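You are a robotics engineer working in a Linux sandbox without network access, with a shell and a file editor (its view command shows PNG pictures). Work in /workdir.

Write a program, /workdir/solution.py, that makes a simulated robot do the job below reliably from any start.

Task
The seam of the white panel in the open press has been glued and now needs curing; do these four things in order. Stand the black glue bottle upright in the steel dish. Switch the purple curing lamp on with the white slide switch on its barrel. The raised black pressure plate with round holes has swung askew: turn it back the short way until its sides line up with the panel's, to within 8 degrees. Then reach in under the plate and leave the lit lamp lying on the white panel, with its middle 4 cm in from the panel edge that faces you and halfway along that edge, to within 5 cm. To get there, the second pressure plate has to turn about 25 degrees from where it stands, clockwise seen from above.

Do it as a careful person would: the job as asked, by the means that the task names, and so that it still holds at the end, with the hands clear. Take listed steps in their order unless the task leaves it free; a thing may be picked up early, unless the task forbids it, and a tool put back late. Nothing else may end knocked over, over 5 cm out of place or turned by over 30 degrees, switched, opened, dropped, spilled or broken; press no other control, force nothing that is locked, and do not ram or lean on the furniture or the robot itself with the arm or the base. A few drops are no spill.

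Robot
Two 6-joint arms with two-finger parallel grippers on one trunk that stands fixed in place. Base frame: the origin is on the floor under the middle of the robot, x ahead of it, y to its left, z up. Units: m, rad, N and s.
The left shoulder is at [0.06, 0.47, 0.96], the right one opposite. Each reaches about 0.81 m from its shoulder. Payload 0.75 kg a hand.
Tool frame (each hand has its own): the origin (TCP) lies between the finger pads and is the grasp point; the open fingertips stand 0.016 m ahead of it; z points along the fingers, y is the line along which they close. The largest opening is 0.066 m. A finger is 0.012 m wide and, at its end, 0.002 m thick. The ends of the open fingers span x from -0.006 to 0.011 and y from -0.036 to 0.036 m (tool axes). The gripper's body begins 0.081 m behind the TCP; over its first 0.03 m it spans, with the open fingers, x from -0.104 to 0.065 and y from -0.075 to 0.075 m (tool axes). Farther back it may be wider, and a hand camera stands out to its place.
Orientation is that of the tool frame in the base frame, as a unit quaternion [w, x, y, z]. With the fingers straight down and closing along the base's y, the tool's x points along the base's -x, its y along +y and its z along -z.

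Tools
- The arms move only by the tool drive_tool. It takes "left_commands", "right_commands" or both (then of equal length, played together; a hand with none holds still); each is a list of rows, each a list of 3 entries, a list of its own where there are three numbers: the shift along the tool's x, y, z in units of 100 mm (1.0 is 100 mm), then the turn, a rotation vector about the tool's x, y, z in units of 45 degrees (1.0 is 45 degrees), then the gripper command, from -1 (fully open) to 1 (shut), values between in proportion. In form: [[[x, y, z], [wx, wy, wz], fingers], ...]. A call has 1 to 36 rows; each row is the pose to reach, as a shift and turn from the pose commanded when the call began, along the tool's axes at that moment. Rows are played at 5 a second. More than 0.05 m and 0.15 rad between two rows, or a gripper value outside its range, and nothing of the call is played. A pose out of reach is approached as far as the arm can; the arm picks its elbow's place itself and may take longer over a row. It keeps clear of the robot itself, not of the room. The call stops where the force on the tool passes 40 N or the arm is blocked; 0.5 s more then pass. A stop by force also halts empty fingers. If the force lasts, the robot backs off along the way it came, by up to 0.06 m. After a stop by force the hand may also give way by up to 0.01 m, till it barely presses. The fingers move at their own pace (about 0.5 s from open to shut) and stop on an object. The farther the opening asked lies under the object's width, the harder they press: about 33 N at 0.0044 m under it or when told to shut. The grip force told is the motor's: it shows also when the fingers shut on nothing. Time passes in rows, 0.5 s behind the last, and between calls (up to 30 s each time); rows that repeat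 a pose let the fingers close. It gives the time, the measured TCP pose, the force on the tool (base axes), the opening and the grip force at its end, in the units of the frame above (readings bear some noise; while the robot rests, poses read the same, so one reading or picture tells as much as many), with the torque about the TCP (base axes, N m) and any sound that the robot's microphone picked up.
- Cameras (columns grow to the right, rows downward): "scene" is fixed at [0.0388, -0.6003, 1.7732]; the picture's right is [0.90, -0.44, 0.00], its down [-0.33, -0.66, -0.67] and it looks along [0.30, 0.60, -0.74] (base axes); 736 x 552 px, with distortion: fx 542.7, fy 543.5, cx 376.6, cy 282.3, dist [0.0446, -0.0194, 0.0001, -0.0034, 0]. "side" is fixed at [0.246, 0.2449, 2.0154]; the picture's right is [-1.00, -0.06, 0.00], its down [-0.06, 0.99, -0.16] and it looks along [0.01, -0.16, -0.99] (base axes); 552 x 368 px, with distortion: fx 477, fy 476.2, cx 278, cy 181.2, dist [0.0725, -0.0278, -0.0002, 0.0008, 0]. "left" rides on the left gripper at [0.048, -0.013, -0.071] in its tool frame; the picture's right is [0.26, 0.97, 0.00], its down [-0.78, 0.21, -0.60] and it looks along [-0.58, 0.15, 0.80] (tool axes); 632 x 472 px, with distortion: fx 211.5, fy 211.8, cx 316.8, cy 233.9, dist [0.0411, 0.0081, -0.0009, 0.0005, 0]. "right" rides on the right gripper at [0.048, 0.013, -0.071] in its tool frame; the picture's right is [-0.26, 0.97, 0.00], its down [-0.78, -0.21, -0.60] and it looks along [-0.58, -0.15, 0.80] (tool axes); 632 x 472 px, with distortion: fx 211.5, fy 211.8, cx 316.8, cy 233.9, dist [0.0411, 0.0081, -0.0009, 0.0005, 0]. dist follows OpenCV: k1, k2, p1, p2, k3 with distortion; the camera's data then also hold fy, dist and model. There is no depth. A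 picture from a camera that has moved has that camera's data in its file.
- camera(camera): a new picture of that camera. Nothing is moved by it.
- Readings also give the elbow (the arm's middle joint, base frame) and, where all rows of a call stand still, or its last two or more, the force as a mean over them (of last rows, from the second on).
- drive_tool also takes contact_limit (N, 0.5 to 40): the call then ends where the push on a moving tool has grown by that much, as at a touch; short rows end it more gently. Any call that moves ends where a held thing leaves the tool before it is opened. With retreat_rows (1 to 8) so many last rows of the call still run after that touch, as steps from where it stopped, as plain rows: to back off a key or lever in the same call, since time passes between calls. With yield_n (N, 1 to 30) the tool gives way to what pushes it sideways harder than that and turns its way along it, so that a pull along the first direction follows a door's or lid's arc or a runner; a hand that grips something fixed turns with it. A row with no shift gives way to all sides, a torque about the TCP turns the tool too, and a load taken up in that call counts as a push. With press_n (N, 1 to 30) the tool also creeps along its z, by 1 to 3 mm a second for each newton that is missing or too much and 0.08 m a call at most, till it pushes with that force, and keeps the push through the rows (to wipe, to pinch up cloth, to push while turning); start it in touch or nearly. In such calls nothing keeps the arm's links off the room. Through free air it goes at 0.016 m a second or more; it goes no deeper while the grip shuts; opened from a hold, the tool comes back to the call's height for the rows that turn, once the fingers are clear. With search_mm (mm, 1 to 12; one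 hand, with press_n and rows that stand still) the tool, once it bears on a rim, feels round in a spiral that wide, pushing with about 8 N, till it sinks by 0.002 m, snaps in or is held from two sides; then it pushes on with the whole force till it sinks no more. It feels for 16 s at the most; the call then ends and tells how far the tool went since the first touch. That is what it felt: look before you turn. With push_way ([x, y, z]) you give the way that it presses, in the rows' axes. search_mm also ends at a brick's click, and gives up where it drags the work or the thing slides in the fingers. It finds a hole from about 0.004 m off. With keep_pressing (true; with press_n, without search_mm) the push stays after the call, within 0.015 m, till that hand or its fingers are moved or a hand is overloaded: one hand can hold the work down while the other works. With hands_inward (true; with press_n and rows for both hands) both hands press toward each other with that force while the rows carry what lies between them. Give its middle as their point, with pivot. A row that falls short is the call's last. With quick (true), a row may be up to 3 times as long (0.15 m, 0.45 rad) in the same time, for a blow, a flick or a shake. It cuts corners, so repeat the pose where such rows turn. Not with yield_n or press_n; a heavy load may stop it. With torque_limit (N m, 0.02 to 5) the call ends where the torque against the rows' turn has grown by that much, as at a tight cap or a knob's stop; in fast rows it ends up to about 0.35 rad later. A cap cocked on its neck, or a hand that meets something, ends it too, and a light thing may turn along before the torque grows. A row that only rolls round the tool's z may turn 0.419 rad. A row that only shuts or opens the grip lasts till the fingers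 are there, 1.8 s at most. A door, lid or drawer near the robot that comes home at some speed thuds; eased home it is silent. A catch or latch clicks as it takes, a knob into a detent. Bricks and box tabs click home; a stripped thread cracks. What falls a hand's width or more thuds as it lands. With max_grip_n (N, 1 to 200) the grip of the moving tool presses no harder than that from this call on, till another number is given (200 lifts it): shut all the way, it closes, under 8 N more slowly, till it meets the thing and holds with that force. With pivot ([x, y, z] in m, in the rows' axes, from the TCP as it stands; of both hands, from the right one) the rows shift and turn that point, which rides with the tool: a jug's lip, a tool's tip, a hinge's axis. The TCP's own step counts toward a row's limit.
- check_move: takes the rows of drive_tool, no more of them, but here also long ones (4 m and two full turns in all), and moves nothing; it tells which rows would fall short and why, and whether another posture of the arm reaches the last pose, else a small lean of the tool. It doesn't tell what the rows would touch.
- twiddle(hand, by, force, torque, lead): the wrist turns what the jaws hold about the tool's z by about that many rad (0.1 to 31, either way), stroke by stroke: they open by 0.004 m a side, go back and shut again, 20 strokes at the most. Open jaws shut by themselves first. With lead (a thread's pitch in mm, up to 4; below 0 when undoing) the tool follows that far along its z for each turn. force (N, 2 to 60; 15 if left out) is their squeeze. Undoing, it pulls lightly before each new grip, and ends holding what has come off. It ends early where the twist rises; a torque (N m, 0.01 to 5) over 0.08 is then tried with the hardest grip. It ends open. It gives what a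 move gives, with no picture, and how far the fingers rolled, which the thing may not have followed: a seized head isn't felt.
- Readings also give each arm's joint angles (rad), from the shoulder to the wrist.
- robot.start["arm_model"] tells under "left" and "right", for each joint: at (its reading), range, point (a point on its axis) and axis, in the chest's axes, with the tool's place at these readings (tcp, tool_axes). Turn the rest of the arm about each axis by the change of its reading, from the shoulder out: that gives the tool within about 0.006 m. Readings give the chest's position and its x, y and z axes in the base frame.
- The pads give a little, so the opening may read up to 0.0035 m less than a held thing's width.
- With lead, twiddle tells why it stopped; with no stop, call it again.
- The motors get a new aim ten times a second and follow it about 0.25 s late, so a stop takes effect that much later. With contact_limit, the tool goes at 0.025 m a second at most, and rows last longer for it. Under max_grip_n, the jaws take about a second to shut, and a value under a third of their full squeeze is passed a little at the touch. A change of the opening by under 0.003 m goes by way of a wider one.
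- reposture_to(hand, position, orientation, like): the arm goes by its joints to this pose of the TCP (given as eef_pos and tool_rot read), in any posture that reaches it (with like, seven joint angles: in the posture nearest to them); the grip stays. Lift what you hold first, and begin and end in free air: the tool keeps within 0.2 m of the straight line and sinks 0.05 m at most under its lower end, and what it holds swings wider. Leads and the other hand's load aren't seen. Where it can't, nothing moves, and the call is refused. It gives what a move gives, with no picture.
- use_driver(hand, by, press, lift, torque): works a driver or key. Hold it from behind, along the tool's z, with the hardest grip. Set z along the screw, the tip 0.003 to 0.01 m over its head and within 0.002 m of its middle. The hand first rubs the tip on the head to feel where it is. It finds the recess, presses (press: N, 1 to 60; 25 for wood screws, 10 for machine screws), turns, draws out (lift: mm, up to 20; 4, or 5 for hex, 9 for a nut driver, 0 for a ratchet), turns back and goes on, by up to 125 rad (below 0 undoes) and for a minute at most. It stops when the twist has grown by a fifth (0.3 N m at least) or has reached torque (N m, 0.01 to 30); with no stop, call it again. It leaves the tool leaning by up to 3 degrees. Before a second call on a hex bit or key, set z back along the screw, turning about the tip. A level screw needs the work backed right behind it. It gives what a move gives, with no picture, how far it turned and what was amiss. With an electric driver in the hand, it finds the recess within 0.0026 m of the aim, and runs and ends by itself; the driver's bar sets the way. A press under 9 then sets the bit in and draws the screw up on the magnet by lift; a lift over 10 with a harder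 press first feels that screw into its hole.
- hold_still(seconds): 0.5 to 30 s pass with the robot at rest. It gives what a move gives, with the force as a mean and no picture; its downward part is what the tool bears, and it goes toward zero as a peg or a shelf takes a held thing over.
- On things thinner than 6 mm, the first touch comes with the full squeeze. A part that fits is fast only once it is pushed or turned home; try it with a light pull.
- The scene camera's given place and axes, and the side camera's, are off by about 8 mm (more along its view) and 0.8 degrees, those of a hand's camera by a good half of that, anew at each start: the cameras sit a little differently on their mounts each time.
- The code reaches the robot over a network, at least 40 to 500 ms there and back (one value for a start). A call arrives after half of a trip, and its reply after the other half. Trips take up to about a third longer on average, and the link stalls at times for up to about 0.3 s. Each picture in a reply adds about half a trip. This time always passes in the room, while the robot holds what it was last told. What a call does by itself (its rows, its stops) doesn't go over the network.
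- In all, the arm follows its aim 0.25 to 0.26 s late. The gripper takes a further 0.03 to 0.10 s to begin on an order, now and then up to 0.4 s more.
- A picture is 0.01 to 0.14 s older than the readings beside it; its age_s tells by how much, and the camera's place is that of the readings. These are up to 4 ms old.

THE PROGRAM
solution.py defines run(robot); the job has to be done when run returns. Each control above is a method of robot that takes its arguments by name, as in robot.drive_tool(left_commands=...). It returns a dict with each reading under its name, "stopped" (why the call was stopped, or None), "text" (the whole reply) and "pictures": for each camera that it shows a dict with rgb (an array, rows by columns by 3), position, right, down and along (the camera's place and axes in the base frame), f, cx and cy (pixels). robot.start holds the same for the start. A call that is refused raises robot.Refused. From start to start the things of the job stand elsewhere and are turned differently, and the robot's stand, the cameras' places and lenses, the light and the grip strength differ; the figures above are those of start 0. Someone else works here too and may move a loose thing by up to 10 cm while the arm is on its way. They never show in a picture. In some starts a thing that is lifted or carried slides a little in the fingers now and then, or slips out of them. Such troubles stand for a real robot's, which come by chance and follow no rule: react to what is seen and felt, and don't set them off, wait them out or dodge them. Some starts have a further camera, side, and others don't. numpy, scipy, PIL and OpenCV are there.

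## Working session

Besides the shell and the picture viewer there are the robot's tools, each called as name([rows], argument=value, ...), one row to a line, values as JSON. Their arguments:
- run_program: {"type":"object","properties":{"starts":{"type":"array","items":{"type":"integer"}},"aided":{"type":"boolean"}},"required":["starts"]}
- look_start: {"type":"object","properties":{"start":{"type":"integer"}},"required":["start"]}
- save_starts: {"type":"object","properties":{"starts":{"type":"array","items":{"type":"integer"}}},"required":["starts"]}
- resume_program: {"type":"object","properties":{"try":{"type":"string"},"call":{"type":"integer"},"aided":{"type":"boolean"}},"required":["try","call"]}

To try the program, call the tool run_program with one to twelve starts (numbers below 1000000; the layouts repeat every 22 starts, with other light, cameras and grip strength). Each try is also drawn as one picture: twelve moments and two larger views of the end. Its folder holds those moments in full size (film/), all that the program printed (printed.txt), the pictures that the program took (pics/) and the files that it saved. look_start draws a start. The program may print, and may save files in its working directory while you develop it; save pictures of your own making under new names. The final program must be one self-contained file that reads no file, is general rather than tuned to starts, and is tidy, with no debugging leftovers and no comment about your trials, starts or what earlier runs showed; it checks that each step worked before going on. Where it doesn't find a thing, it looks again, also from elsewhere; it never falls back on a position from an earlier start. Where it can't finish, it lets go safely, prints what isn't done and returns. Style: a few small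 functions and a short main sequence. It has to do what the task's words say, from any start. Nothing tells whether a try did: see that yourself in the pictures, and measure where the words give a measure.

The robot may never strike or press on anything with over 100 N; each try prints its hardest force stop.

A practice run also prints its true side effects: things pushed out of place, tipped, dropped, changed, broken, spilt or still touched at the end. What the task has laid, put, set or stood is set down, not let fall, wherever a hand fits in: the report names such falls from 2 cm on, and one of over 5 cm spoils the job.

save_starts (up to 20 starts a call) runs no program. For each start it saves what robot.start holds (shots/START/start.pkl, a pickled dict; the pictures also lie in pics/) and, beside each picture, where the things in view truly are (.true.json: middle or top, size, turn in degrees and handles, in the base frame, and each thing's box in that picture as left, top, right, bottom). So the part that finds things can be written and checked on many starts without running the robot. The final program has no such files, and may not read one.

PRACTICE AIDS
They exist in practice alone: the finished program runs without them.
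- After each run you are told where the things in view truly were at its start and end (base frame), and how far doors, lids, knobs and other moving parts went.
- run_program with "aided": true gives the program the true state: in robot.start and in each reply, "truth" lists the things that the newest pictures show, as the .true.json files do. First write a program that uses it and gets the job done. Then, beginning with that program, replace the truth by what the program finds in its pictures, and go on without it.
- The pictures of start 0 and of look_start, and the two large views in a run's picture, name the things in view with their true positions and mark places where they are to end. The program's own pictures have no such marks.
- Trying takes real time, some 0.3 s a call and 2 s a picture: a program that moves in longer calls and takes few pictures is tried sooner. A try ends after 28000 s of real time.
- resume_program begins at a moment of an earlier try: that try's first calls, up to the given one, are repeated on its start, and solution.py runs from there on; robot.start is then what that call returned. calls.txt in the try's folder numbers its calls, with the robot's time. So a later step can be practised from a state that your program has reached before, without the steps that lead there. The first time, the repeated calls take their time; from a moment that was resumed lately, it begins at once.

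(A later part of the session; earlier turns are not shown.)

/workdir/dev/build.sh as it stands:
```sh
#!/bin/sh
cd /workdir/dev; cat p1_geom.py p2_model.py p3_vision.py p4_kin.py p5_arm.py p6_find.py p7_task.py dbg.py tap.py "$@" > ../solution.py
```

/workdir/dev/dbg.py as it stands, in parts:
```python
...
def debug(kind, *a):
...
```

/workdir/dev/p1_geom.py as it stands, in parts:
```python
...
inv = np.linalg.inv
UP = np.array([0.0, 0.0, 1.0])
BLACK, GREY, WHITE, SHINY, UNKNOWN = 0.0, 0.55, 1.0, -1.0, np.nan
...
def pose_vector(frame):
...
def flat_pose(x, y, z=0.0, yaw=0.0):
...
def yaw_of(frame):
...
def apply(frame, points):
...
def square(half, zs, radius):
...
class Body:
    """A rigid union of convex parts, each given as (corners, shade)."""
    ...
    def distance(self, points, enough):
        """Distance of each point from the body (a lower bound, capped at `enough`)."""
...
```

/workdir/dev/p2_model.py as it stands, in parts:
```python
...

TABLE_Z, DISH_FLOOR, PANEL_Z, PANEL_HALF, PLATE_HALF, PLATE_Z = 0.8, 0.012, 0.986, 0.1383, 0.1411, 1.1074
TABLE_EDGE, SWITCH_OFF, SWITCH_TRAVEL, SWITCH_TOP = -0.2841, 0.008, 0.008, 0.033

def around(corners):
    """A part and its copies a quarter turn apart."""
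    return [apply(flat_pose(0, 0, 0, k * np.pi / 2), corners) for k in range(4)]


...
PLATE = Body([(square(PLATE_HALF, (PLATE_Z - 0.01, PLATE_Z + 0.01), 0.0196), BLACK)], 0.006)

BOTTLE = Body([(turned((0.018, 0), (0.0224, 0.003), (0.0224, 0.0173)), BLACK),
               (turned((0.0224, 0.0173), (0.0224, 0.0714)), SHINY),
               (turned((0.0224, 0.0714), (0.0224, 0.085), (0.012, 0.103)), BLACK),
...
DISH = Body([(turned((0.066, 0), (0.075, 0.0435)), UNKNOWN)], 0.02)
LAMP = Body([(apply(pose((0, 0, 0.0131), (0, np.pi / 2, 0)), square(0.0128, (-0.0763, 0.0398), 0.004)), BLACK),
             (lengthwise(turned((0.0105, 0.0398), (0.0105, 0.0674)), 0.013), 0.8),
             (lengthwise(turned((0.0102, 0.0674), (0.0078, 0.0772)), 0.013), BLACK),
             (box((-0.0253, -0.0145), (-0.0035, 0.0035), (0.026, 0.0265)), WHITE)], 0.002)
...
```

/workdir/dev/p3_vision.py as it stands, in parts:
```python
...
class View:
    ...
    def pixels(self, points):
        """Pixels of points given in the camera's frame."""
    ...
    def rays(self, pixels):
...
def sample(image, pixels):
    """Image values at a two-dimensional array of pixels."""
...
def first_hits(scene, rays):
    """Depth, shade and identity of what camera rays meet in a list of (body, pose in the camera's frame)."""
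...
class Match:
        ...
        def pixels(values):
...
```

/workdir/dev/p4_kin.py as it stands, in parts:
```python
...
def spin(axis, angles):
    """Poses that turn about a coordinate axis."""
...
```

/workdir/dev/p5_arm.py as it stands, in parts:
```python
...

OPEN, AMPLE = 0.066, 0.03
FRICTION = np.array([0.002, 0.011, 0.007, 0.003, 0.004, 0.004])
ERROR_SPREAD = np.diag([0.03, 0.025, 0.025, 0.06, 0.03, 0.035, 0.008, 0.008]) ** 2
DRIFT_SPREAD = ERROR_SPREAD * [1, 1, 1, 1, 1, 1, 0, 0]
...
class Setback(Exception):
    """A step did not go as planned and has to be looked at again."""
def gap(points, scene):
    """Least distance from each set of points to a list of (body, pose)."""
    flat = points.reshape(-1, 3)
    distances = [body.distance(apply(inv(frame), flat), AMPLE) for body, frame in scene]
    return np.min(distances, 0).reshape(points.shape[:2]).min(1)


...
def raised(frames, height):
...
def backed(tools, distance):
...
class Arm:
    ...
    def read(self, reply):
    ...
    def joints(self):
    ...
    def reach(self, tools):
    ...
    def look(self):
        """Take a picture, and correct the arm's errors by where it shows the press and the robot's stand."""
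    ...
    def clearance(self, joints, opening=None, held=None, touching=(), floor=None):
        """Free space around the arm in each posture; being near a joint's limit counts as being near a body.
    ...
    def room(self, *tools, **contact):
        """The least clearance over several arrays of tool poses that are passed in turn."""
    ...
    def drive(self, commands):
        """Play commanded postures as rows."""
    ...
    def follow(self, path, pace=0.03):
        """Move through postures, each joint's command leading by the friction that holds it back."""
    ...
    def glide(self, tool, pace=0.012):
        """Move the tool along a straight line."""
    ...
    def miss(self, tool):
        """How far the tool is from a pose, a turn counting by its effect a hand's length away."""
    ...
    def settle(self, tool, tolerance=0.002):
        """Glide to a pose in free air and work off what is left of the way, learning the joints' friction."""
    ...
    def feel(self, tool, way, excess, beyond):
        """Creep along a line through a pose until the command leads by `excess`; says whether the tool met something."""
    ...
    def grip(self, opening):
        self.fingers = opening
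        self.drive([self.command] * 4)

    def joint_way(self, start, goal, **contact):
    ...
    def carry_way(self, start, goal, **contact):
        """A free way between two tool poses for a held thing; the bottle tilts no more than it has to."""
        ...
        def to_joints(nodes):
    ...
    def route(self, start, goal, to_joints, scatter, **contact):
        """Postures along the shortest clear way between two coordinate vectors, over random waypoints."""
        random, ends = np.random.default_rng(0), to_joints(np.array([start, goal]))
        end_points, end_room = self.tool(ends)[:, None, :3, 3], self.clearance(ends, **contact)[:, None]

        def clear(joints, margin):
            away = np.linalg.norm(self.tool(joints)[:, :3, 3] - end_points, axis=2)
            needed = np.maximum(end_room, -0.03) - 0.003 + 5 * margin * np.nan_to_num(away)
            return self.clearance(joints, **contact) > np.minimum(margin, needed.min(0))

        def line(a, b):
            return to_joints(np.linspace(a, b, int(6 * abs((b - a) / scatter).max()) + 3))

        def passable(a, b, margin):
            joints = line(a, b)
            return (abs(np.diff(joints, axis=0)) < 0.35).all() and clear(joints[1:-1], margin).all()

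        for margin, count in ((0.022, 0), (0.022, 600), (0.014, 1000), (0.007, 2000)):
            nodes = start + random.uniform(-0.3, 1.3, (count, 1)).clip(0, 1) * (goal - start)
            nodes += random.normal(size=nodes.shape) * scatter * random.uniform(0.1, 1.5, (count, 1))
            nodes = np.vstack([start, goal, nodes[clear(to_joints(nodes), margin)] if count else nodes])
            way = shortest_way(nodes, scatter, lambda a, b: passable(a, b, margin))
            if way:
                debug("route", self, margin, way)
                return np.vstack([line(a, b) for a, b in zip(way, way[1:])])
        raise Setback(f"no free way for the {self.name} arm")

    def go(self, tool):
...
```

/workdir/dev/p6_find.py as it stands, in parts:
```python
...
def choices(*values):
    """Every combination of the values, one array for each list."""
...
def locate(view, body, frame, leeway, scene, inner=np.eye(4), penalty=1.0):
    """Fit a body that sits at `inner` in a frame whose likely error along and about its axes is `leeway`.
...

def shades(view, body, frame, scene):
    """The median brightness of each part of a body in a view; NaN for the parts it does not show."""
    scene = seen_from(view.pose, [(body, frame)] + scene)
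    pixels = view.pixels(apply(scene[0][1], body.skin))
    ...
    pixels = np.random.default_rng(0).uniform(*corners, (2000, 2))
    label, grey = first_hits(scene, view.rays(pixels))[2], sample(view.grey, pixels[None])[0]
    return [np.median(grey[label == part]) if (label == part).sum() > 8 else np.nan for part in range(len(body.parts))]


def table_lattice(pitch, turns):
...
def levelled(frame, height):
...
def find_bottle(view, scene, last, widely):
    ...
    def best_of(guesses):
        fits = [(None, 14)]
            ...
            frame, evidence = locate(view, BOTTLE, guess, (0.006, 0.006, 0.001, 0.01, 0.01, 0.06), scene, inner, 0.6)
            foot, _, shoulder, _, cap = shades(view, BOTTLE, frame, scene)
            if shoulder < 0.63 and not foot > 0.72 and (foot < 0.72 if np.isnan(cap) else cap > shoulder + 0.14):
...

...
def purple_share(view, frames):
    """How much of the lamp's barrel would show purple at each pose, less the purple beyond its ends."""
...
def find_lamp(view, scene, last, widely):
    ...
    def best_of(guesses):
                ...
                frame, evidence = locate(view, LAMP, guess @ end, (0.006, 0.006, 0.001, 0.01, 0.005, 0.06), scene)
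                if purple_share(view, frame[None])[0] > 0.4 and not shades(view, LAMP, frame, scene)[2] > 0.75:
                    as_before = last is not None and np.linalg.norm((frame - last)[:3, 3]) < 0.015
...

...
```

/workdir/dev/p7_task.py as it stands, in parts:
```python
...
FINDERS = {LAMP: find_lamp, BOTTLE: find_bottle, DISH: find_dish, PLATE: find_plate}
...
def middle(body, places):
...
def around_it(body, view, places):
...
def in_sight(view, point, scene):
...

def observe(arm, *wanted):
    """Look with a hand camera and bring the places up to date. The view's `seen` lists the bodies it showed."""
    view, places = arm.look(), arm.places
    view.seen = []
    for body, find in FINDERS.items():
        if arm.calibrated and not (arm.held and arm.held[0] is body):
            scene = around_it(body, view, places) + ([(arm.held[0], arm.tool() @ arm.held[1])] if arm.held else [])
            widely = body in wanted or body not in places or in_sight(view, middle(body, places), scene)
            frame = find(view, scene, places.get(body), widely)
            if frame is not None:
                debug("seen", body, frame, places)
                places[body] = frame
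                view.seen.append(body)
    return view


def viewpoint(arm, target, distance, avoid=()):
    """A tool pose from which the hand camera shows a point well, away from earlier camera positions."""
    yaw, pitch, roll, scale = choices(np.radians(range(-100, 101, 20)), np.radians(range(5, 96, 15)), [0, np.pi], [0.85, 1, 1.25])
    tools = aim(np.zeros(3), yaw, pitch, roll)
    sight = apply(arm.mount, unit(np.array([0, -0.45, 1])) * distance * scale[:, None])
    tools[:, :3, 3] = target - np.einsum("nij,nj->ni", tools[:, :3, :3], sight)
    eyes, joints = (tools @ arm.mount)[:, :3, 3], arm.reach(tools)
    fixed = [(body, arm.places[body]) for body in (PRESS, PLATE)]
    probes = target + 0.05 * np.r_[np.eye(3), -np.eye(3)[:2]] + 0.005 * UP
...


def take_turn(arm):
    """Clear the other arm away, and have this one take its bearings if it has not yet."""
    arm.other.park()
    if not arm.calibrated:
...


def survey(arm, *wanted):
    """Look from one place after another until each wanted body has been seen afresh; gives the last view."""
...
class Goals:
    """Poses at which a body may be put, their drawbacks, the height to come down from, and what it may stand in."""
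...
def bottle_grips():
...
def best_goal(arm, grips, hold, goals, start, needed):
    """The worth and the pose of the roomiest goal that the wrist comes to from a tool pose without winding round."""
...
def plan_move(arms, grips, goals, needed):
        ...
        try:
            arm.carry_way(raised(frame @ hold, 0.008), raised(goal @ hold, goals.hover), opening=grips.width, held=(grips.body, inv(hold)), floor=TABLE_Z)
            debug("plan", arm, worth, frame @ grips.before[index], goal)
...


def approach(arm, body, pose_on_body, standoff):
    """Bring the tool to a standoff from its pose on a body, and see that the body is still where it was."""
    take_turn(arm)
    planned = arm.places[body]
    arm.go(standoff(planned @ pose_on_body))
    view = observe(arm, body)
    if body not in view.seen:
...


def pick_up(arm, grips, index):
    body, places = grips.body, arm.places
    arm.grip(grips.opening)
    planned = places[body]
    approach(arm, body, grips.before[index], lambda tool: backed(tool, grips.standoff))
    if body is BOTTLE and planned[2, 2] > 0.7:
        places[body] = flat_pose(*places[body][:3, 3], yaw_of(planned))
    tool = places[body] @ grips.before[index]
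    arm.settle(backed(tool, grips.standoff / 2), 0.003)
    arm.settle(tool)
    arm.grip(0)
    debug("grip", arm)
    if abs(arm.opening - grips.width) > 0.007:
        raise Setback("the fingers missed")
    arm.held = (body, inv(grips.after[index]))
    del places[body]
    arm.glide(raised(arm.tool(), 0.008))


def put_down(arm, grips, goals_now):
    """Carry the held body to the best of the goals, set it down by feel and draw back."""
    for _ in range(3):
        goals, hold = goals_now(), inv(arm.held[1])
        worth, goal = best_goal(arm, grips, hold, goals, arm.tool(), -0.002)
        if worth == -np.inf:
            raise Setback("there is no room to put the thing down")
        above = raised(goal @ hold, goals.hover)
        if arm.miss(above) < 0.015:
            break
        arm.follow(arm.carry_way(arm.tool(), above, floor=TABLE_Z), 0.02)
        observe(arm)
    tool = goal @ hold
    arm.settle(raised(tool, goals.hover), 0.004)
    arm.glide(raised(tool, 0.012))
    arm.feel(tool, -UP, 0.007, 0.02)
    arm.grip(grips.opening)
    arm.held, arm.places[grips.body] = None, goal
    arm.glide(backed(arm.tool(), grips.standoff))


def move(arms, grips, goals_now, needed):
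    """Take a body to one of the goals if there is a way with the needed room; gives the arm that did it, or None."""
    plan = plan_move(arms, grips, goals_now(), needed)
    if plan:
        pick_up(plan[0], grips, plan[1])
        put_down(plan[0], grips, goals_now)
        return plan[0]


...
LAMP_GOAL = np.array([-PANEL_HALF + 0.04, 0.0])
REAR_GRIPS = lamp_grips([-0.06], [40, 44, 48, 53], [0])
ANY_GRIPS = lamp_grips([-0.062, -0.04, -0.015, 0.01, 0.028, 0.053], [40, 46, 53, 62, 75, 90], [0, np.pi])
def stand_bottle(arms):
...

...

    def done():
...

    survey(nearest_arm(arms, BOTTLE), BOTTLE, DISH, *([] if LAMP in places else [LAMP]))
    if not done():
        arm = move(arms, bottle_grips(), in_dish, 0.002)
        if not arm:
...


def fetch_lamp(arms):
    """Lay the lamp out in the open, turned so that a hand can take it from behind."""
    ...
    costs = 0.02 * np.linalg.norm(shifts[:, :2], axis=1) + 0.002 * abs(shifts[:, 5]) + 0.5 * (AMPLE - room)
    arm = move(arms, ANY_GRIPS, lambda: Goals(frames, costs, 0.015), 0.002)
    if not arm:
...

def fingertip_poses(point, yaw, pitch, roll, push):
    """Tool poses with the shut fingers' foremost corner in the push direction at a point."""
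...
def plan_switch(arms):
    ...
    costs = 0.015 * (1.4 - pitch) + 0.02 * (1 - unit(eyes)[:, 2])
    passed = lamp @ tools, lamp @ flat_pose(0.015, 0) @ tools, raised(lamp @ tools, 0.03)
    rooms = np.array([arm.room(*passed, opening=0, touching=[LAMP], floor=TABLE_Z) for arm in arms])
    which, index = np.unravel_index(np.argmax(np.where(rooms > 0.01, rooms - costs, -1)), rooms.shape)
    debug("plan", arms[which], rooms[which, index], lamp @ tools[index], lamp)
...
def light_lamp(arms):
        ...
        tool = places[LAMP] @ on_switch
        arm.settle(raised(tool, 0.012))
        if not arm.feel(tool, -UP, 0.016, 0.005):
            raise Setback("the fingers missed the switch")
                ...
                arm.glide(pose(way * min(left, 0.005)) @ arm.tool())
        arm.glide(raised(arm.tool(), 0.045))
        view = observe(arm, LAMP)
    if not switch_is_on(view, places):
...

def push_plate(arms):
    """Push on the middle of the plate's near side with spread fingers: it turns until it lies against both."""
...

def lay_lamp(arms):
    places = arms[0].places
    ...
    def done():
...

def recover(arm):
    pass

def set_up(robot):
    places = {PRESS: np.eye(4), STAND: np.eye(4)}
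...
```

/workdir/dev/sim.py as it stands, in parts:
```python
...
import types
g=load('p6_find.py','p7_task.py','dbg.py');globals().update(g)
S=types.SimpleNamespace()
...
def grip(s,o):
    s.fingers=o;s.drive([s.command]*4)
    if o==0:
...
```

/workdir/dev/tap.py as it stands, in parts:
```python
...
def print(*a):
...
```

run_program(starts=[0,19])

```text
start 0: the program ran to its end; ended at 294 s after 172 calls; force stops 0; side effects: none; picture: runs/008_start0/film.png
truly, at the start (base frame, m): glue bottle middle [0.302, 0.158, 0.861], turned -55.0 degrees; kitting dish middle [0.42, 0.308, 0.821], turned 135.0 degrees; curing lamp switch middle [0.314, -0.14, 0.83], slid to 0.0 (shut 0.0, open 0.008); second pressure plate middle [0.504, -0.007, 1.109], turned to 25.0 degrees (shut 0.0, open 360.0); curing lamp middle [0.322, -0.14, 0.813], turned 178.0 degrees; finished cover panel middle [0.504, -0.007, 0.981], turned 0.0 degrees; second full-turn button middle [0.532, 0.469, 1.223], slid to -0.0 (shut 0.0, open 0.004); second speed switch middle [0.54, 0.554, 1.227], turned to 90.0 degrees (shut 0.0, open 90.0); lid middle [0.302, 0.158, 0.918], turned -55.0 degrees; second front lifting shoe middle [0.504, -0.147, 0.968], slid to -0.0 (shut 0.0, open 0.022); second back lifting shoe middle [0.504, 0.133, 0.968], slid to -0.0 (shut 0.0, open 0.022)
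truly, at the end (base frame, m): glue bottle middle [0.42, 0.303, 0.875], turned -9.0 degrees; kitting dish middle [0.42, 0.308, 0.821], turned 135.0 degrees; curing lamp switch middle [0.291, -0.139, 0.83], slid to 0.008 (shut 0.0, open 0.008); second pressure plate middle [0.504, -0.007, 1.109], turned to 5.7 degrees (shut 0.0, open 360.0); curing lamp middle [0.307, -0.14, 0.813], turned 179.0 degrees; finished cover panel middle [0.504, -0.007, 0.981], turned 0.0 degrees; lid middle [0.42, 0.303, 0.932], turned -9.0 degrees; second full-turn button middle [0.532, 0.469, 1.223], slid to -0.0 (shut 0.0, open 0.004); second speed switch middle [0.54, 0.554, 1.227], turned to 90.0 degrees (shut 0.0, open 90.0); second front lifting shoe middle [0.504, -0.147, 0.968], slid to -0.0 (shut 0.0, open 0.022); second back lifting shoe middle [0.504, 0.133, 0.968], slid to -0.0 (shut 0.0, open 0.022); second left lifting shoe middle [0.364, -0.007, 0.968], slid to -0.0 (shut 0.0, open 0.022); second press ram middle [0.502, -0.007, 1.217], slid to 0.11 (shut -0.008, open 0.11)
truly, parts that move: curing lamp switch slides from 0 (shut) to 8 (open) mm: 0 at the start, 0 to 8 on the way, 8 at the end; second pressure plate turns from 0 (shut) to 360 (open) degrees: 25 at the start, 5.4 to 25 on the way, 5.7 at the end; second full-turn button slides from 0 (shut) to 4 (open) mm: -0 at the start, -0 to -0 on the way, -0 at the end; second speed switch turns from 0 (shut) to 90 (open) degrees: 90 at the start, 90 to 90 on the way, 90 at the end; second front lifting shoe slides from 0 (shut) to 22 (open) mm: -0 at the start, -0 to -0 on the way, -0 at the end; second back lifting shoe slides from 0 (shut) to 22 (open) mm: -0 at the start, -0 to -0 on the way, -0 at the end; second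 left lifting shoe slides from 0 (shut) to 22 (open) mm: -0 at the start, -0 to -0 on the way, -0 at the end; second press ram slides from -8 (shut) to 110 (open) mm: 110 at the start, 110 to 110 on the way, 110 at the end
Setback: the plate is still askew.
Setback: the plate is still askew.
Setback: the plate is still askew.
Setback: the plate is still askew.
Not done: the plate lines up with the panel; the lamp lies on the panel

start 19: the program ran to its end; ended at 148 s after 62 calls; force stops 0; side effects: none; picture: runs/008_start19/film.png
truly, at the start (base frame, m): glue bottle middle [0.346, -0.088, 0.861], turned -106.0 degrees; kitting dish middle [0.392, 0.221, 0.821], turned -57.0 degrees; curing lamp switch middle [0.384, -0.168, 0.83], slid to 0.0 (shut 0.0, open 0.008); second pressure plate middle [0.604, -0.107, 1.109], turned to 25.0 degrees (shut 0.0, open 360.0); curing lamp middle [0.376, -0.169, 0.813], turned 11.0 degrees; finished cover panel middle [0.604, -0.107, 0.981], turned 0.0 degrees; second front lifting shoe middle [0.604, -0.247, 0.968], slid to -0.0 (shut 0.0, open 0.022); second left lifting shoe middle [0.464, -0.107, 0.968], slid to -0.0 (shut 0.0, open 0.022)
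truly, at the end (base frame, m): glue bottle middle [0.395, 0.221, 0.875], turned -46.0 degrees; kitting dish middle [0.392, 0.221, 0.821], turned -57.0 degrees; curing lamp switch middle [0.406, -0.25, 0.83], slid to -0.0 (shut 0.0, open 0.008); second pressure plate middle [0.604, -0.107, 1.109], turned to 25.0 degrees (shut 0.0, open 360.0); curing lamp middle [0.398, -0.252, 0.813], turned 12.0 degrees; finished cover panel middle [0.604, -0.107, 0.981], turned 0.0 degrees; lid middle [0.395, 0.221, 0.932], turned -46.0 degrees; second left lifting shoe middle [0.464, -0.107, 0.968], slid to -0.0 (shut 0.0, open 0.022); second front lifting shoe middle [0.604, -0.247, 0.968], slid to -0.0 (shut 0.0, open 0.022); second press ram middle [0.602, -0.107, 1.217], slid to 0.11 (shut -0.008, open 0.11)
truly, parts that move: curing lamp switch slides from 0 (shut) to 8 (open) mm: 0 at the start, 0 to 0 on the way, -0 at the end; second pressure plate turns from 0 (shut) to 360 (open) degrees: 25 at the start, 25 to 25 on the way, 25 at the end; second front lifting shoe slides from 0 (shut) to 22 (open) mm: -0 at the start, -0 to -0 on the way, -0 at the end; second left lifting shoe slides from 0 (shut) to 22 (open) mm: -0 at the start, -0 to -0 on the way, -0 at the end; second press ram slides from -8 (shut) to 110 (open) mm: 110 at the start, 110 to 110 on the way, 110 at the end; second back lifting shoe slides from 0 (shut) to 22 (open) mm: -0 at the start, -0 to -0 on the way, -0 at the end; second turntable turns from 0 (shut) to 360 (open) degrees: 0 at the start, 0 to 0 on the way, 0 at the end
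Setback: the thing is not in front of the hand.
Setback: the thing is not in front of the hand.
Setback: the thing is not in front of the hand.
Setback: the thing is not in front of the hand.
Not done: the lamp is switched on; the plate lines up with the panel; the lamp lies on the panel
```

```bash
cd /workdir/runs; grep -E '^(down|plan|  seen plate|PRINT)' 008_start0/say.txt | cut -c1-100 | sed -n '8,32p'; echo; grep -vE '^(settle|    (dish|plate|bottle)|  seen (plate|dish))' 008_start19/say.txt | cut -c1-110 | sed -n '/lamp is switched/,$p' | head -50
```

```text
plan right 23 [-0.197 -0.135  0.847] [  28.   50. -120.] to [-0.182 -0.132  0.8  ] 178
down [1.9 2.4 0.9] 19
PRINT STEP the plate lines up with the panel
plan left 30 [-0.157  0.     1.11 ] [ 0. 10.  0.] to [0. 0. 0.] 0
  seen plate [0. 0. 0.] 26.0 1.0
down [-21.4   0.5   2. ] 5
  seen plate [0. 0. 0.] 11.7 1.0
plan left 30 [-0.157  0.     1.11 ] [ 0. 10.  0.] to [0. 0. 0.] 0
  seen plate [0. 0. 0.] 11.6 1.0
down [-16.9  -5.8   0.2] 5
  seen plate [0. 0. 0.] 9.3 1.0
plan left 30 [-0.157  0.     1.11 ] [ 0. 10.  0.] to [0. 0. 0.] 0
  seen plate [0. 0. 0.] 9.1 1.0
down [-16.   -2.9   1.5] 4
  seen plate [0. 0. 0.] 7.0 1.0
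PRINT Setback: the plate is still askew.
PRINT STEP the plate lines up with the panel
plan left 30 [-0.157  0.     1.11 ] [ 0. 10.  0.] to [0. 0. 0.] 0
  seen plate [0. 0. 0.] 7.1 1.0
down [-14.6  -1.9   1.7] 4
  seen plate [0. 0. 0.] 6.7 1.0
plan left 30 [-0.157  0.     1.11 ] [ 0. 10.  0.] to [0. 0. 0.] 0
  seen plate [0. 0. 0.] 6.8 1.0
down [-15.2  -4.   -1. ] 5
  seen plate [0. 0. 0.] 6.5 1.0

PRINT STEP the lamp is switched on
look 9 r [-0.338 -0.248  1.152] [29. 82. -1.] d 2.5 1.9 270 0.73
    lamp [58]
  seen lamp [-0.228 -0.062  0.8  ] 11.3 1.0
look 10 r [-0.32  -0.134  1.015] [38. 66. -2.] d 5.5 1.0 184 0.76
    lamp [68  5]
  seen lamp [-0.228 -0.063  0.8  ] 11.4 1.0
plan right 30 [-0.229 -0.063  0.846] [  11.   50. -180.] to [-0.228 -0.063  0.8  ] 11
look 11 r [-0.223 -0.066  0.878] [ 11.  50. 180.] d 0.0 0.0 15 0.94
    lamp []
    lamp [-70 -73 -75]
PRINT Setback: the thing is not in front of the hand.
PRINT STEP the lamp is switched on
look 12 r [-0.338 -0.066  0.894] [  0.  35. 180.] d 2.9 0.6 56 0.64
    lamp []
    lamp [69 62 62 61 60 58 57 56 56 54]
look 13 r [-0.37   0.041  0.969] [-40.  35. 180.] d 0.9 0.2 76 0.74
    lamp []
    lamp [75 72 60 50 49]
  seen lamp [-0.205 -0.146  0.8  ] 11.7 1.0
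plan right 28 [-0.205 -0.144  0.847] [ -3.  50. 120.] to [-0.205 -0.146  0.8  ] 12
look 14 r [-0.204 -0.143  0.879] [ -3.  50. 121.] d 0.0 0.0 3 1.0
    lamp []
    lamp [-33 -64 -81 -82]
PRINT Setback: the thing is not in front of the hand.
PRINT STEP the lamp is switched on
look 15 r [-0.305 -0.114  0.901] [ -20.   35. -180.] d 0.8 0.1 43 0.74
    lamp [66 49]
  seen lamp [-0.204 -0.144  0.8  ] 11.7 1.0
plan right 28 [-0.204 -0.143  0.847] [ -3.  50. 120.] to [-0.204 -0.144  0.8  ] 12
look 16 r [-0.207 -0.142  0.873] [ -4.  50. 119.] d 0.0 0.0 2 1.0
    lamp []
    lamp [-98 -99]
PRINT Setback: the thing is not in front of the hand.
PRINT STEP the lamp is switched on
look 17 r [-0.305 -0.111  0.902] [ -20.   35. -179.] d 0.7 0.1 45 0.77
    lamp [73 47]
  seen lamp [-0.204 -0.144  0.8  ] 11.6 1.0
plan right 28 [-0.204 -0.142  0.847] [ -3.  50. 120.] to [-0.204 -0.144  0.8  ] 12
look 18 r [-0.207 -0.142  0.873] [ -3.  50. 120.] d 0.0 0.0 2 1.0
    lamp []
    lamp [-17]
PRINT Setback: the thing is not in front of the hand.
PRINT Not done: the lamp is switched on; the plate lines up with the panel; the lamp lies on the panel
```

```bash
cd /workdir/dev; export OMP_NUM_THREADS=1 OPENBLAS_NUM_THREADS=1; python3 rp.py 008_start19 12 13 14 15
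```

```text
(no output)
```

View /workdir/m0.png

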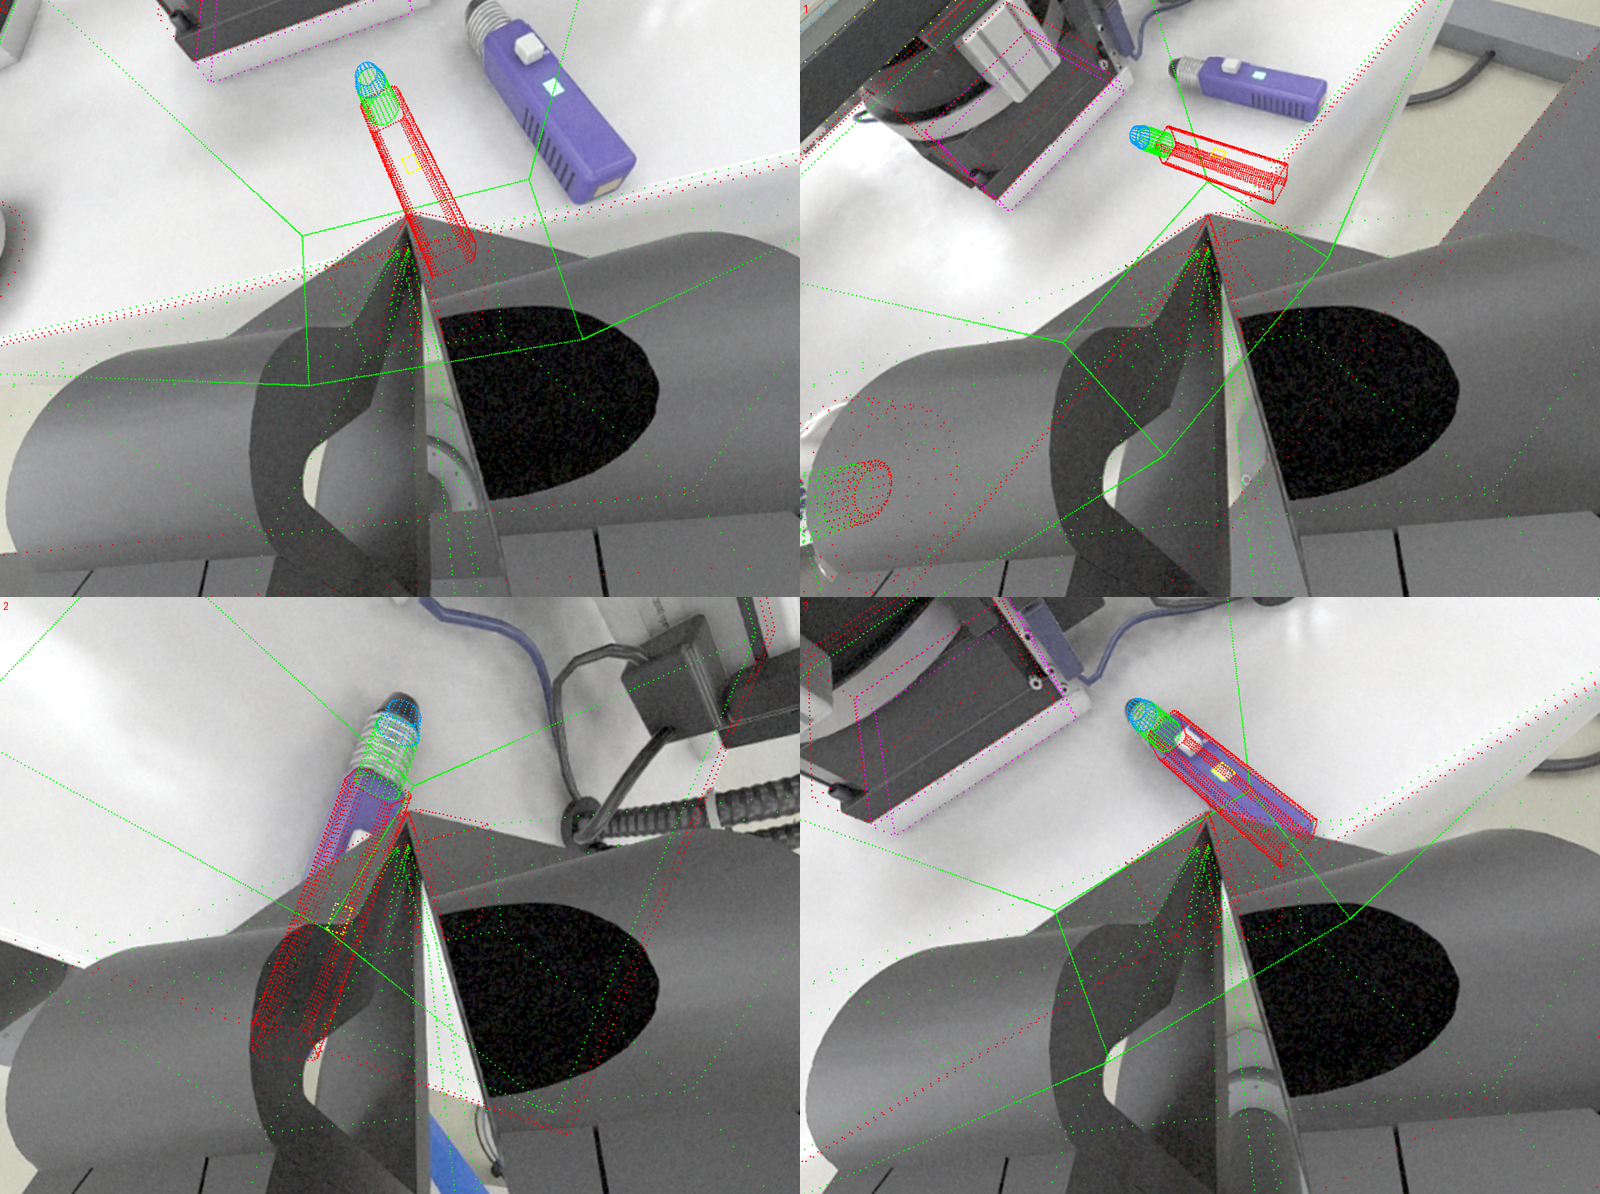

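```bash
cd /workdir/dev; export OMP_NUM_THREADS=1 OPENBLAS_NUM_THREADS=1; python3 - <<'E'
s=open('p2_model.py').read()
s=s.replace('''
BOTTLE = Body(''','''SOLID = {PLATE: Body([(square(PLATE_TOUCH, (PLATE_Z - 0.01, PLATE_Z + 0.012), 0.01), UNKNOWN)], 0.02)}

BOTTLE = Body(''',1)
a=s.index("TABLE_Z, DISH_FLOOR");b=s.index("def around(corners)")
s=s[:a]+'''TABLE_Z, TABLE_EDGE, DISH_FLOOR, PANEL_Z, PANEL_HALF = 0.8, -0.2841, 0.012, 0.986, 0.1383
PLATE_Z, PLATE_HALF, PLATE_TOUCH = 1.1074, 0.1411, 0.1495
SWITCH_OFF, SWITCH_TRAVEL, SWITCH_TOP = 0.008, 0.008, 0.033


'''+s[b:]
open('p2_model.py','w').write(s)

s=open('p5_arm.py').read()
s=s.replace("distances = [body.distance(apply(inv(frame), flat), AMPLE) for body, frame in scene]","distances = [SOLID.get(body, body).distance(apply(inv(frame), flat), AMPLE) for body, frame in scene]")
s=s.replace("        random, ends = np.random.default_rng(0), to_joints(np.array([start, goal]))","        ends = to_joints(np.array([start, goal]))")
s=s.replace("start + random.uniform(-0.3","start + RANDOM.uniform(-0.3").replace("nodes += random.normal(size=nodes.shape) * scatter * random.uniform","nodes += RANDOM.normal(size=nodes.shape) * scatter * RANDOM.uniform")
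s=s.replace("OPEN, AMPLE = 0.066, 0.03\n","OPEN, AMPLE = 0.066, 0.03\nRANDOM = np.random.default_rng(0)\n")
s=s.replace("(0.014, 1000), (0.007, 2000)):","(0.014, 1000), (0.007, 2000), (0.003, 2000)):")
s=s.replace('''        self.fingers = opening
        self.drive([self.command] * 4)
''','''        if opening != self.fingers:
            self.fingers = opening
            self.drive([self.command] * 4)
''')
open('p5_arm.py','w').write(s)

s=open('p6_find.py').read()
s=s.replace('''def shades(view, body, frame, scene):
    """The median brightness of each part''','''def shades(view, image, body, frame, scene):
    """The median of an image over each part''').replace("label, grey = first_hits(scene, view.rays(pixels))[2], sample(view.grey, pixels[None])[0]","label, values = first_hits(scene, view.rays(pixels))[2], sample(image, pixels[None])[0]").replace("np.median(grey[label","np.median(values[label")
s=s.replace("shades(view, BOTTLE,","shades(view, view.grey, BOTTLE,")
s=s.replace("if purple_share(view, frame[None])[0] > 0.4 and not shades(view, LAMP, frame, scene)[2] > 0.75:","if shades(view, view.purple, LAMP, frame, scene)[0] > 0.5 and not shades(view, view.grey, LAMP, frame, scene)[2] > 0.75:")
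open('p6_find.py','w').write(s)

s=open('p7_task.py').read()
a=s.index("def observe(arm");b=s.index("def viewpoint(")
s=s[:a]+'''def observe(arm, *wanted):
    """Look with a hand camera and bring the places and the hold up to date. The view's `seen` lists the bodies found."""
    view, places, tool = arm.look(), arm.places, arm.tool()
    view.seen, in_hand = [], arm.held and arm.held[0]
    if in_hand:
        scene = [item for item in around_it(in_hand, view, places) if item[0] is not DISH]
        frame, evidence = locate(view, in_hand, tool, (0.005, 0.001, 0.005, 0.02, 0.1, 0.02), scene, arm.held[1], 0.6)
        debug("hand", evidence, pose_vector(inv(tool) @ frame @ inv(arm.held[1])) * [1000, 1000, 1000, 57, 57, 57])
        if evidence > 20:
            arm.held = (in_hand, inv(tool) @ frame)
        view.hiders.append((in_hand, tool @ arm.held[1]))
    for body, find in FINDERS.items():
        if arm.calibrated and body is not in_hand:
            scene = around_it(body, view, places)
            widely = body in wanted or body not in places or in_sight(view, middle(body, places), scene)
            frame = find(view, scene, places.get(body), widely)
            if frame is not None:
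                debug("seen", body, frame, places)
                places[body] = frame
                view.seen.append(body)
    return view


'''+s[b:]
s=s.replace('''        take_turn(arm)
        spots =''','''        take_turn(arm)
        arm.grip(OPEN)
        spots =''')
s=s.replace("arm.carry_way(raised(frame @ hold, 0.008), raised","arm.carry_way(raised(frame @ grips.before[index], 0.008), raised")
a=s.index("def pick_up(arm");b=s.index("def move(arms")
s=s[:a]+'''def pick_up(arm, grips, index):
    body, places = grips.body, arm.places
    planned = places[body]
    approach(arm, body, grips.before[index], grips.opening, lambda tool: backed(tool, grips.standoff))
    tool = places[body] @ grips.before[index]
    if body is BOTTLE and planned[2, 2] > 0.7:
        tool = flat_pose(*places[body][:3, 3], yaw_of(planned)) @ grips.before[index]
    arm.settle(backed(tool, grips.standoff / 2), 0.003)
    arm.settle(tool)
    arm.grip(0)
    debug("grip", arm)
    if abs(arm.opening - grips.width) > 0.007:
        raise Setback("the fingers missed")
    arm.held = (body, inv(grips.after[index]))
    del places[body]
    arm.glide(raised(arm.tool(), 0.008))


def put_down(arm, grips, goals_now):
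    """Carry the held body to the best of the goals, looking again on the way; set it down by feel and draw back."""
    for _ in range(7):
        observe(arm)
        goals, hold = goals_now(), inv(arm.held[1])
        worth, goal = best_goal(arm, grips, hold, goals, arm.tool(), -0.002)
        if worth == -np.inf:
            raise Setback("there is no room to put the thing down")
        above = raised(goal @ hold, goals.hover)
        if arm.miss(above) < 0.015:
            break
        way = arm.carry_way(arm.tool(), above, floor=TABLE_Z)
        arm.follow(way[:len(way) // 2 + 1] if arm.miss(above) > 0.16 else way, 0.02)
    else:
        raise Setback("the thing does not get to its place")
    arm.settle(above, 0.004)
    arm.feel(goal @ hold, -UP, 0.007, 0.02)
    if arm.tool()[2, 3] > (goal @ hold)[2, 3] + 0.015:
        arm.glide(above)
        raise Setback("something is in the way under the thing")
    arm.held, arm.places[grips.body] = None, goal
    arm.grip(grips.opening)
    arm.glide(backed(arm.tool(), grips.standoff))


'''+s[b:]
s=s.replace('''def approach(arm, body, pose_on_body, standoff):''','''def approach(arm, body, pose_on_body, opening, standoff):''').replace('''    planned = arm.places[body]
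    arm.go(standoff''','''    planned = arm.places[body]
    arm.grip(opening)
    arm.go(standoff''')
s=s.replace('''        pick_up(plan[0], grips, plan[1])
        put_down(plan[0], grips, goals_now)
        return plan[0]
''','''        arm, index = plan
        pick_up(arm, grips, index)
        put_down(arm, grips, goals_now)
        if grips.body not in observe(arm, grips.body).seen:
            survey(arm, grips.body)
    return bool(plan)
''').replace("; gives the arm that did it, or None.",", and see where it has come to rest.")
a=s.index("    if not done():\n        arm = move(arms, bottle_grips()");b=s.index("    if not done():\n        raise Setback(\"the bottle does not")
s=s[:a]+'''    if not done() and not move(arms, BOTTLE_GRIPS, in_dish, 0.002):
        raise Setback("no way to take the bottle")
'''+s[b:]
s=s.replace("REAR_GRIPS = lamp_grips","BOTTLE_GRIPS = bottle_grips()\nREAR_GRIPS = lamp_grips")
a=s.index("    arm = move(arms, ANY_GRIPS");b=s.index("def fingertip_poses")
s=s[:a]+'''    if not move(arms, ANY_GRIPS, lambda: Goals(frames, costs, 0.015), 0.002):
        raise Setback("no way to take the lamp")


'''+s[b:]
s=s.replace('''    passed = lamp @ tools, lamp @ flat_pose(0.015, 0) @ tools, raised(lamp @ tools, 0.03)
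    rooms = np.array([arm.room(*passed, opening=0, touching=[LAMP], floor=TABLE_Z) for arm in arms])
''','''    rooms = np.array([np.minimum(arm.room(lamp @ tools, lamp @ flat_pose(0.015, 0) @ tools, opening=0, touching=[LAMP], floor=TABLE_Z),
                                 arm.room(raised(lamp @ tools, 0.035), opening=OPEN, touching=[LAMP])) for arm in arms])
''')
s=s.replace('''    arm.grip(0)
    view = approach(arm, LAMP, on_switch, lambda tool: raised(tool, 0.03))''','''    view = approach(arm, LAMP, on_switch, OPEN, lambda tool: raised(tool, 0.035))''').replace('''        arm.settle(raised(tool, 0.012))
        if not arm.feel''','''        arm.grip(0)
        arm.settle(raised(tool, 0.012))
        if not arm.feel''').replace('''        arm.glide(raised(arm.tool(), 0.045))
''','''        arm.glide(raised(arm.tool(), 0.05))
        arm.grip(OPEN)
''')
a=s.index("def push_plate(arms):");b=s.index("def lay_lamp(arms):")
s=s[:a]+'''def push_plate(arms, goal):
    """Push the near side of the plate, at the end that stands out, as far as turns it to an angle; gives the arm."""
    places = arms[0].places
    askew = yaw_of(places[PLATE])
    yaw, pitch, roll = np.radians(choices(range(-30, 31, 10), [0, 10, 20], range(0, 360, 45)))
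    tools = fingertip_poses((-PLATE_TOUCH, 0.095 * np.sign(askew), PLATE_Z), yaw, pitch, roll, np.array([1.0, 0, 0]))
    before = places[PLATE] @ flat_pose(-0.035, 0) @ tools
    rooms = np.array([arm.room(before, places[PLATE] @ tools, opening=0, touching=[PLATE]) for arm in arms])
    rooms[np.isnan([arm.reach(tools).sum(1) for arm in arms])] = -1
    which, index = np.unravel_index(np.argmax(rooms - 0.01 * abs(yaw) - 0.01 * abs(pitch - 0.2)), rooms.shape)
    arm, tool = arms[which], tools[index]
    debug("plan", arm, rooms[which][index], tool, np.eye(4))
    take_turn(arm)
    arm.grip(0)
    arm.go(before[index])
    observe(arm)
    arm.settle(places[PLATE] @ flat_pose(-0.01, 0) @ tool)
    for turn in np.r_[np.linspace(askew, goal, 2 + int(abs(askew) / 0.08))[1:], goal, goal]:
        if (spin(2, turn) @ tool - arm.tool())[0, 3] > 0.0015:
            arm.glide(spin(2, turn) @ tool, 0.006)
            debug("push", arm, spin(2, turn) @ tool)
        places[PLATE] = spin(2, turn)
    arm.glide(flat_pose(-0.05, 0) @ arm.tool())
    return arm


def square_plate(arms):
    """Push and look until the plate is square; what one push falls short or goes too far is made up for in the next."""
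    places, further = arms[0].places, 0.0
    for _ in range(3):
        askew = yaw_of(places[PLATE])
        if abs(askew) < np.radians(3):
            return
        survey(push_plate(arms, -further * np.sign(askew)), PLATE)
        further = np.clip(further + yaw_of(places[PLATE]) * np.sign(askew), -0.1, 0.1)
    if abs(yaw_of(places[PLATE])) > np.radians(5):
        raise Setback("the plate is still askew")


'''+s[b:]
a=s.index("    if not done():\n        arm = move(arms, REAR_GRIPS");b=s.index("    if not done():\n        raise Setback(\"the lamp does not")
s=s[:a]+'''    if not done() and not move(arms, REAR_GRIPS, on_panel, 0.01):
        fetch_lamp(arms)
        if not move(arms, REAR_GRIPS, on_panel, 0.002):
            raise Setback("no way to bring the lamp to the panel")
'''+s[b:]
a=s.index("def recover(arm):");b=s.index("def set_up(")
s=s[:a]+'''def let_go(arm):
    """Set down what the hand still holds at the nearest free spot of the table, and draw the hand back."""
    if arm.held:
        body, frame = arm.held[0], arm.tool() @ arm.held[1]
        grips, spots = BOTTLE_GRIPS if body is BOTTLE else ANY_GRIPS, table_lattice(0.04, 8)
        try:
            arm.drive([arm.command] * 3)
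            if abs(arm.opening - grips.width) < 0.01:
                put_down(arm, grips, lambda: Goals(spots, 0.05 * np.linalg.norm((spots - frame)[:, :2, 3], axis=1), 0.015))
        except Setback as setback:
            print(f"Setback: {setback}.")
        if arm.held and abs(arm.opening - grips.width) < 0.01:
            arm.feel(arm.tool(), -UP, 0.007, 0.25)
        if arm.held:
            arm.held, arm.places[body] = None, levelled(arm.tool() @ arm.held[1], TABLE_Z)
    if arm.clearance(arm.joints[None])[0] < 0.015:
        arm.grip(max(arm.fingers, 0.048) if arm.opening > 0.005 else 0)
        ways = np.array([backed(arm.tool(), 0.04), raised(arm.tool(), 0.04), flat_pose(-0.04, 0) @ arm.tool()])
        arm.glide(ways[np.argmax(arm.clearance(arm.reach(ways)))])


'''+s[b:]
s=s.replace("recover(arm)","let_go(arm)")
open('p7_task.py','w').write(s)
s=open('sim.py').read()
s=s.replace("s.fingers=o;s.drive","if o==s.fingers: return\n    s.fingers=o;s.drive")
open('sim.py','w').write(s)
E
(python3 sim.py 0 1 2 3 4 5 6 7 8 9 10 > s1.txt 2>&1 &  python3 sim.py 11 12 13 14 15 16 17 18 19 20 21 > s2.txt 2>&1; wait); cut -c1-200 s1.txt s2.txt; ./build.sh
```

```text
0 20s rows 660 | l37  | r20 | r30 | r21  r18 Setback: no free way for the right arm. (14) | r22 (07) 
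1 11s rows 632 | l16  | l-17 (14) r14 (14) r29 | r30 | r11   
2 17s rows 559 | (14) l18 (07) | r16 | r30 | r18  (14) r13 (14)  
3 15s rows 509 | (14) l23 (14) | l22 | l30  |  l9 Setback: no way to bring the lamp to the panel. | (07) r12 (14) 
4 17s rows 588 | l31  | l-31 (14) r8 (14)  r30 | r30 | (14) l15   
5 18s rows 676 | l37  | l-9 r11  r30 | l30 | r18 Setback: no free way for the right arm.  | (07) r22 (07) 
6 13s rows 639 |  l16  | l-1000 r19 (14) r27 | r30 | r11 (07)  
7 10s rows 450 | l17  | r30 | r30 | (07) l4  (14) 
8 11s rows 430 | l37  | r15 | r30 | (07) r2 (14)  
9 30s rows 641 |  l37 (14) | l-1000 r27 (14) r28 | r30 | (14) r6 Setback: no free way for the right arm. | (14) r22 (03)  
10 8s rows 436 | l30  | r30 | r30 | r2 (14)  
11 16s rows 572 | l19 (14) | l-1000 r18 r27 | r30 | r6   
12 22s rows 517 | l37  | r13 | r30 | r17  (14) l15   
13 135s rows 598 | (14) l18 (14) | r21 | r30 | (14) r19  r16 Setback: no free way for the right arm. | r3 Setback: no free way for the right arm. | (14) r14 Setback: no free way for the right arm. | r
14 13s rows 495 | l37  | r30 | r30 | r20  (14) r16  
15 22s rows 543 | l37  | r21 | r30 | r17  (14) l15  
16 23s rows 552 | (07) l16 (07) | l-1000 r0 r27 | r30 | (07) r6 (14) 
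17 10s rows 566 | l37  | l11 | l30  | r12  (14) r14 (14) 
18 30s rows 708 | (14) l5  | r20 | r30 | r12  r18 Setback: no free way for the right arm. (14) | r22 (07) (14) 
19 6s rows 337 | l34  | r30 | r30 | r19 (14) 
20 24s rows 623 | (07) l13 (07) | r30 | r30 | r18  r18 Setback: no free way for the right arm. (14) | (14) r22 (14) (14) 
21 9s rows 574 | l34  | r25 | r30 | r28  r13 (14) 
```

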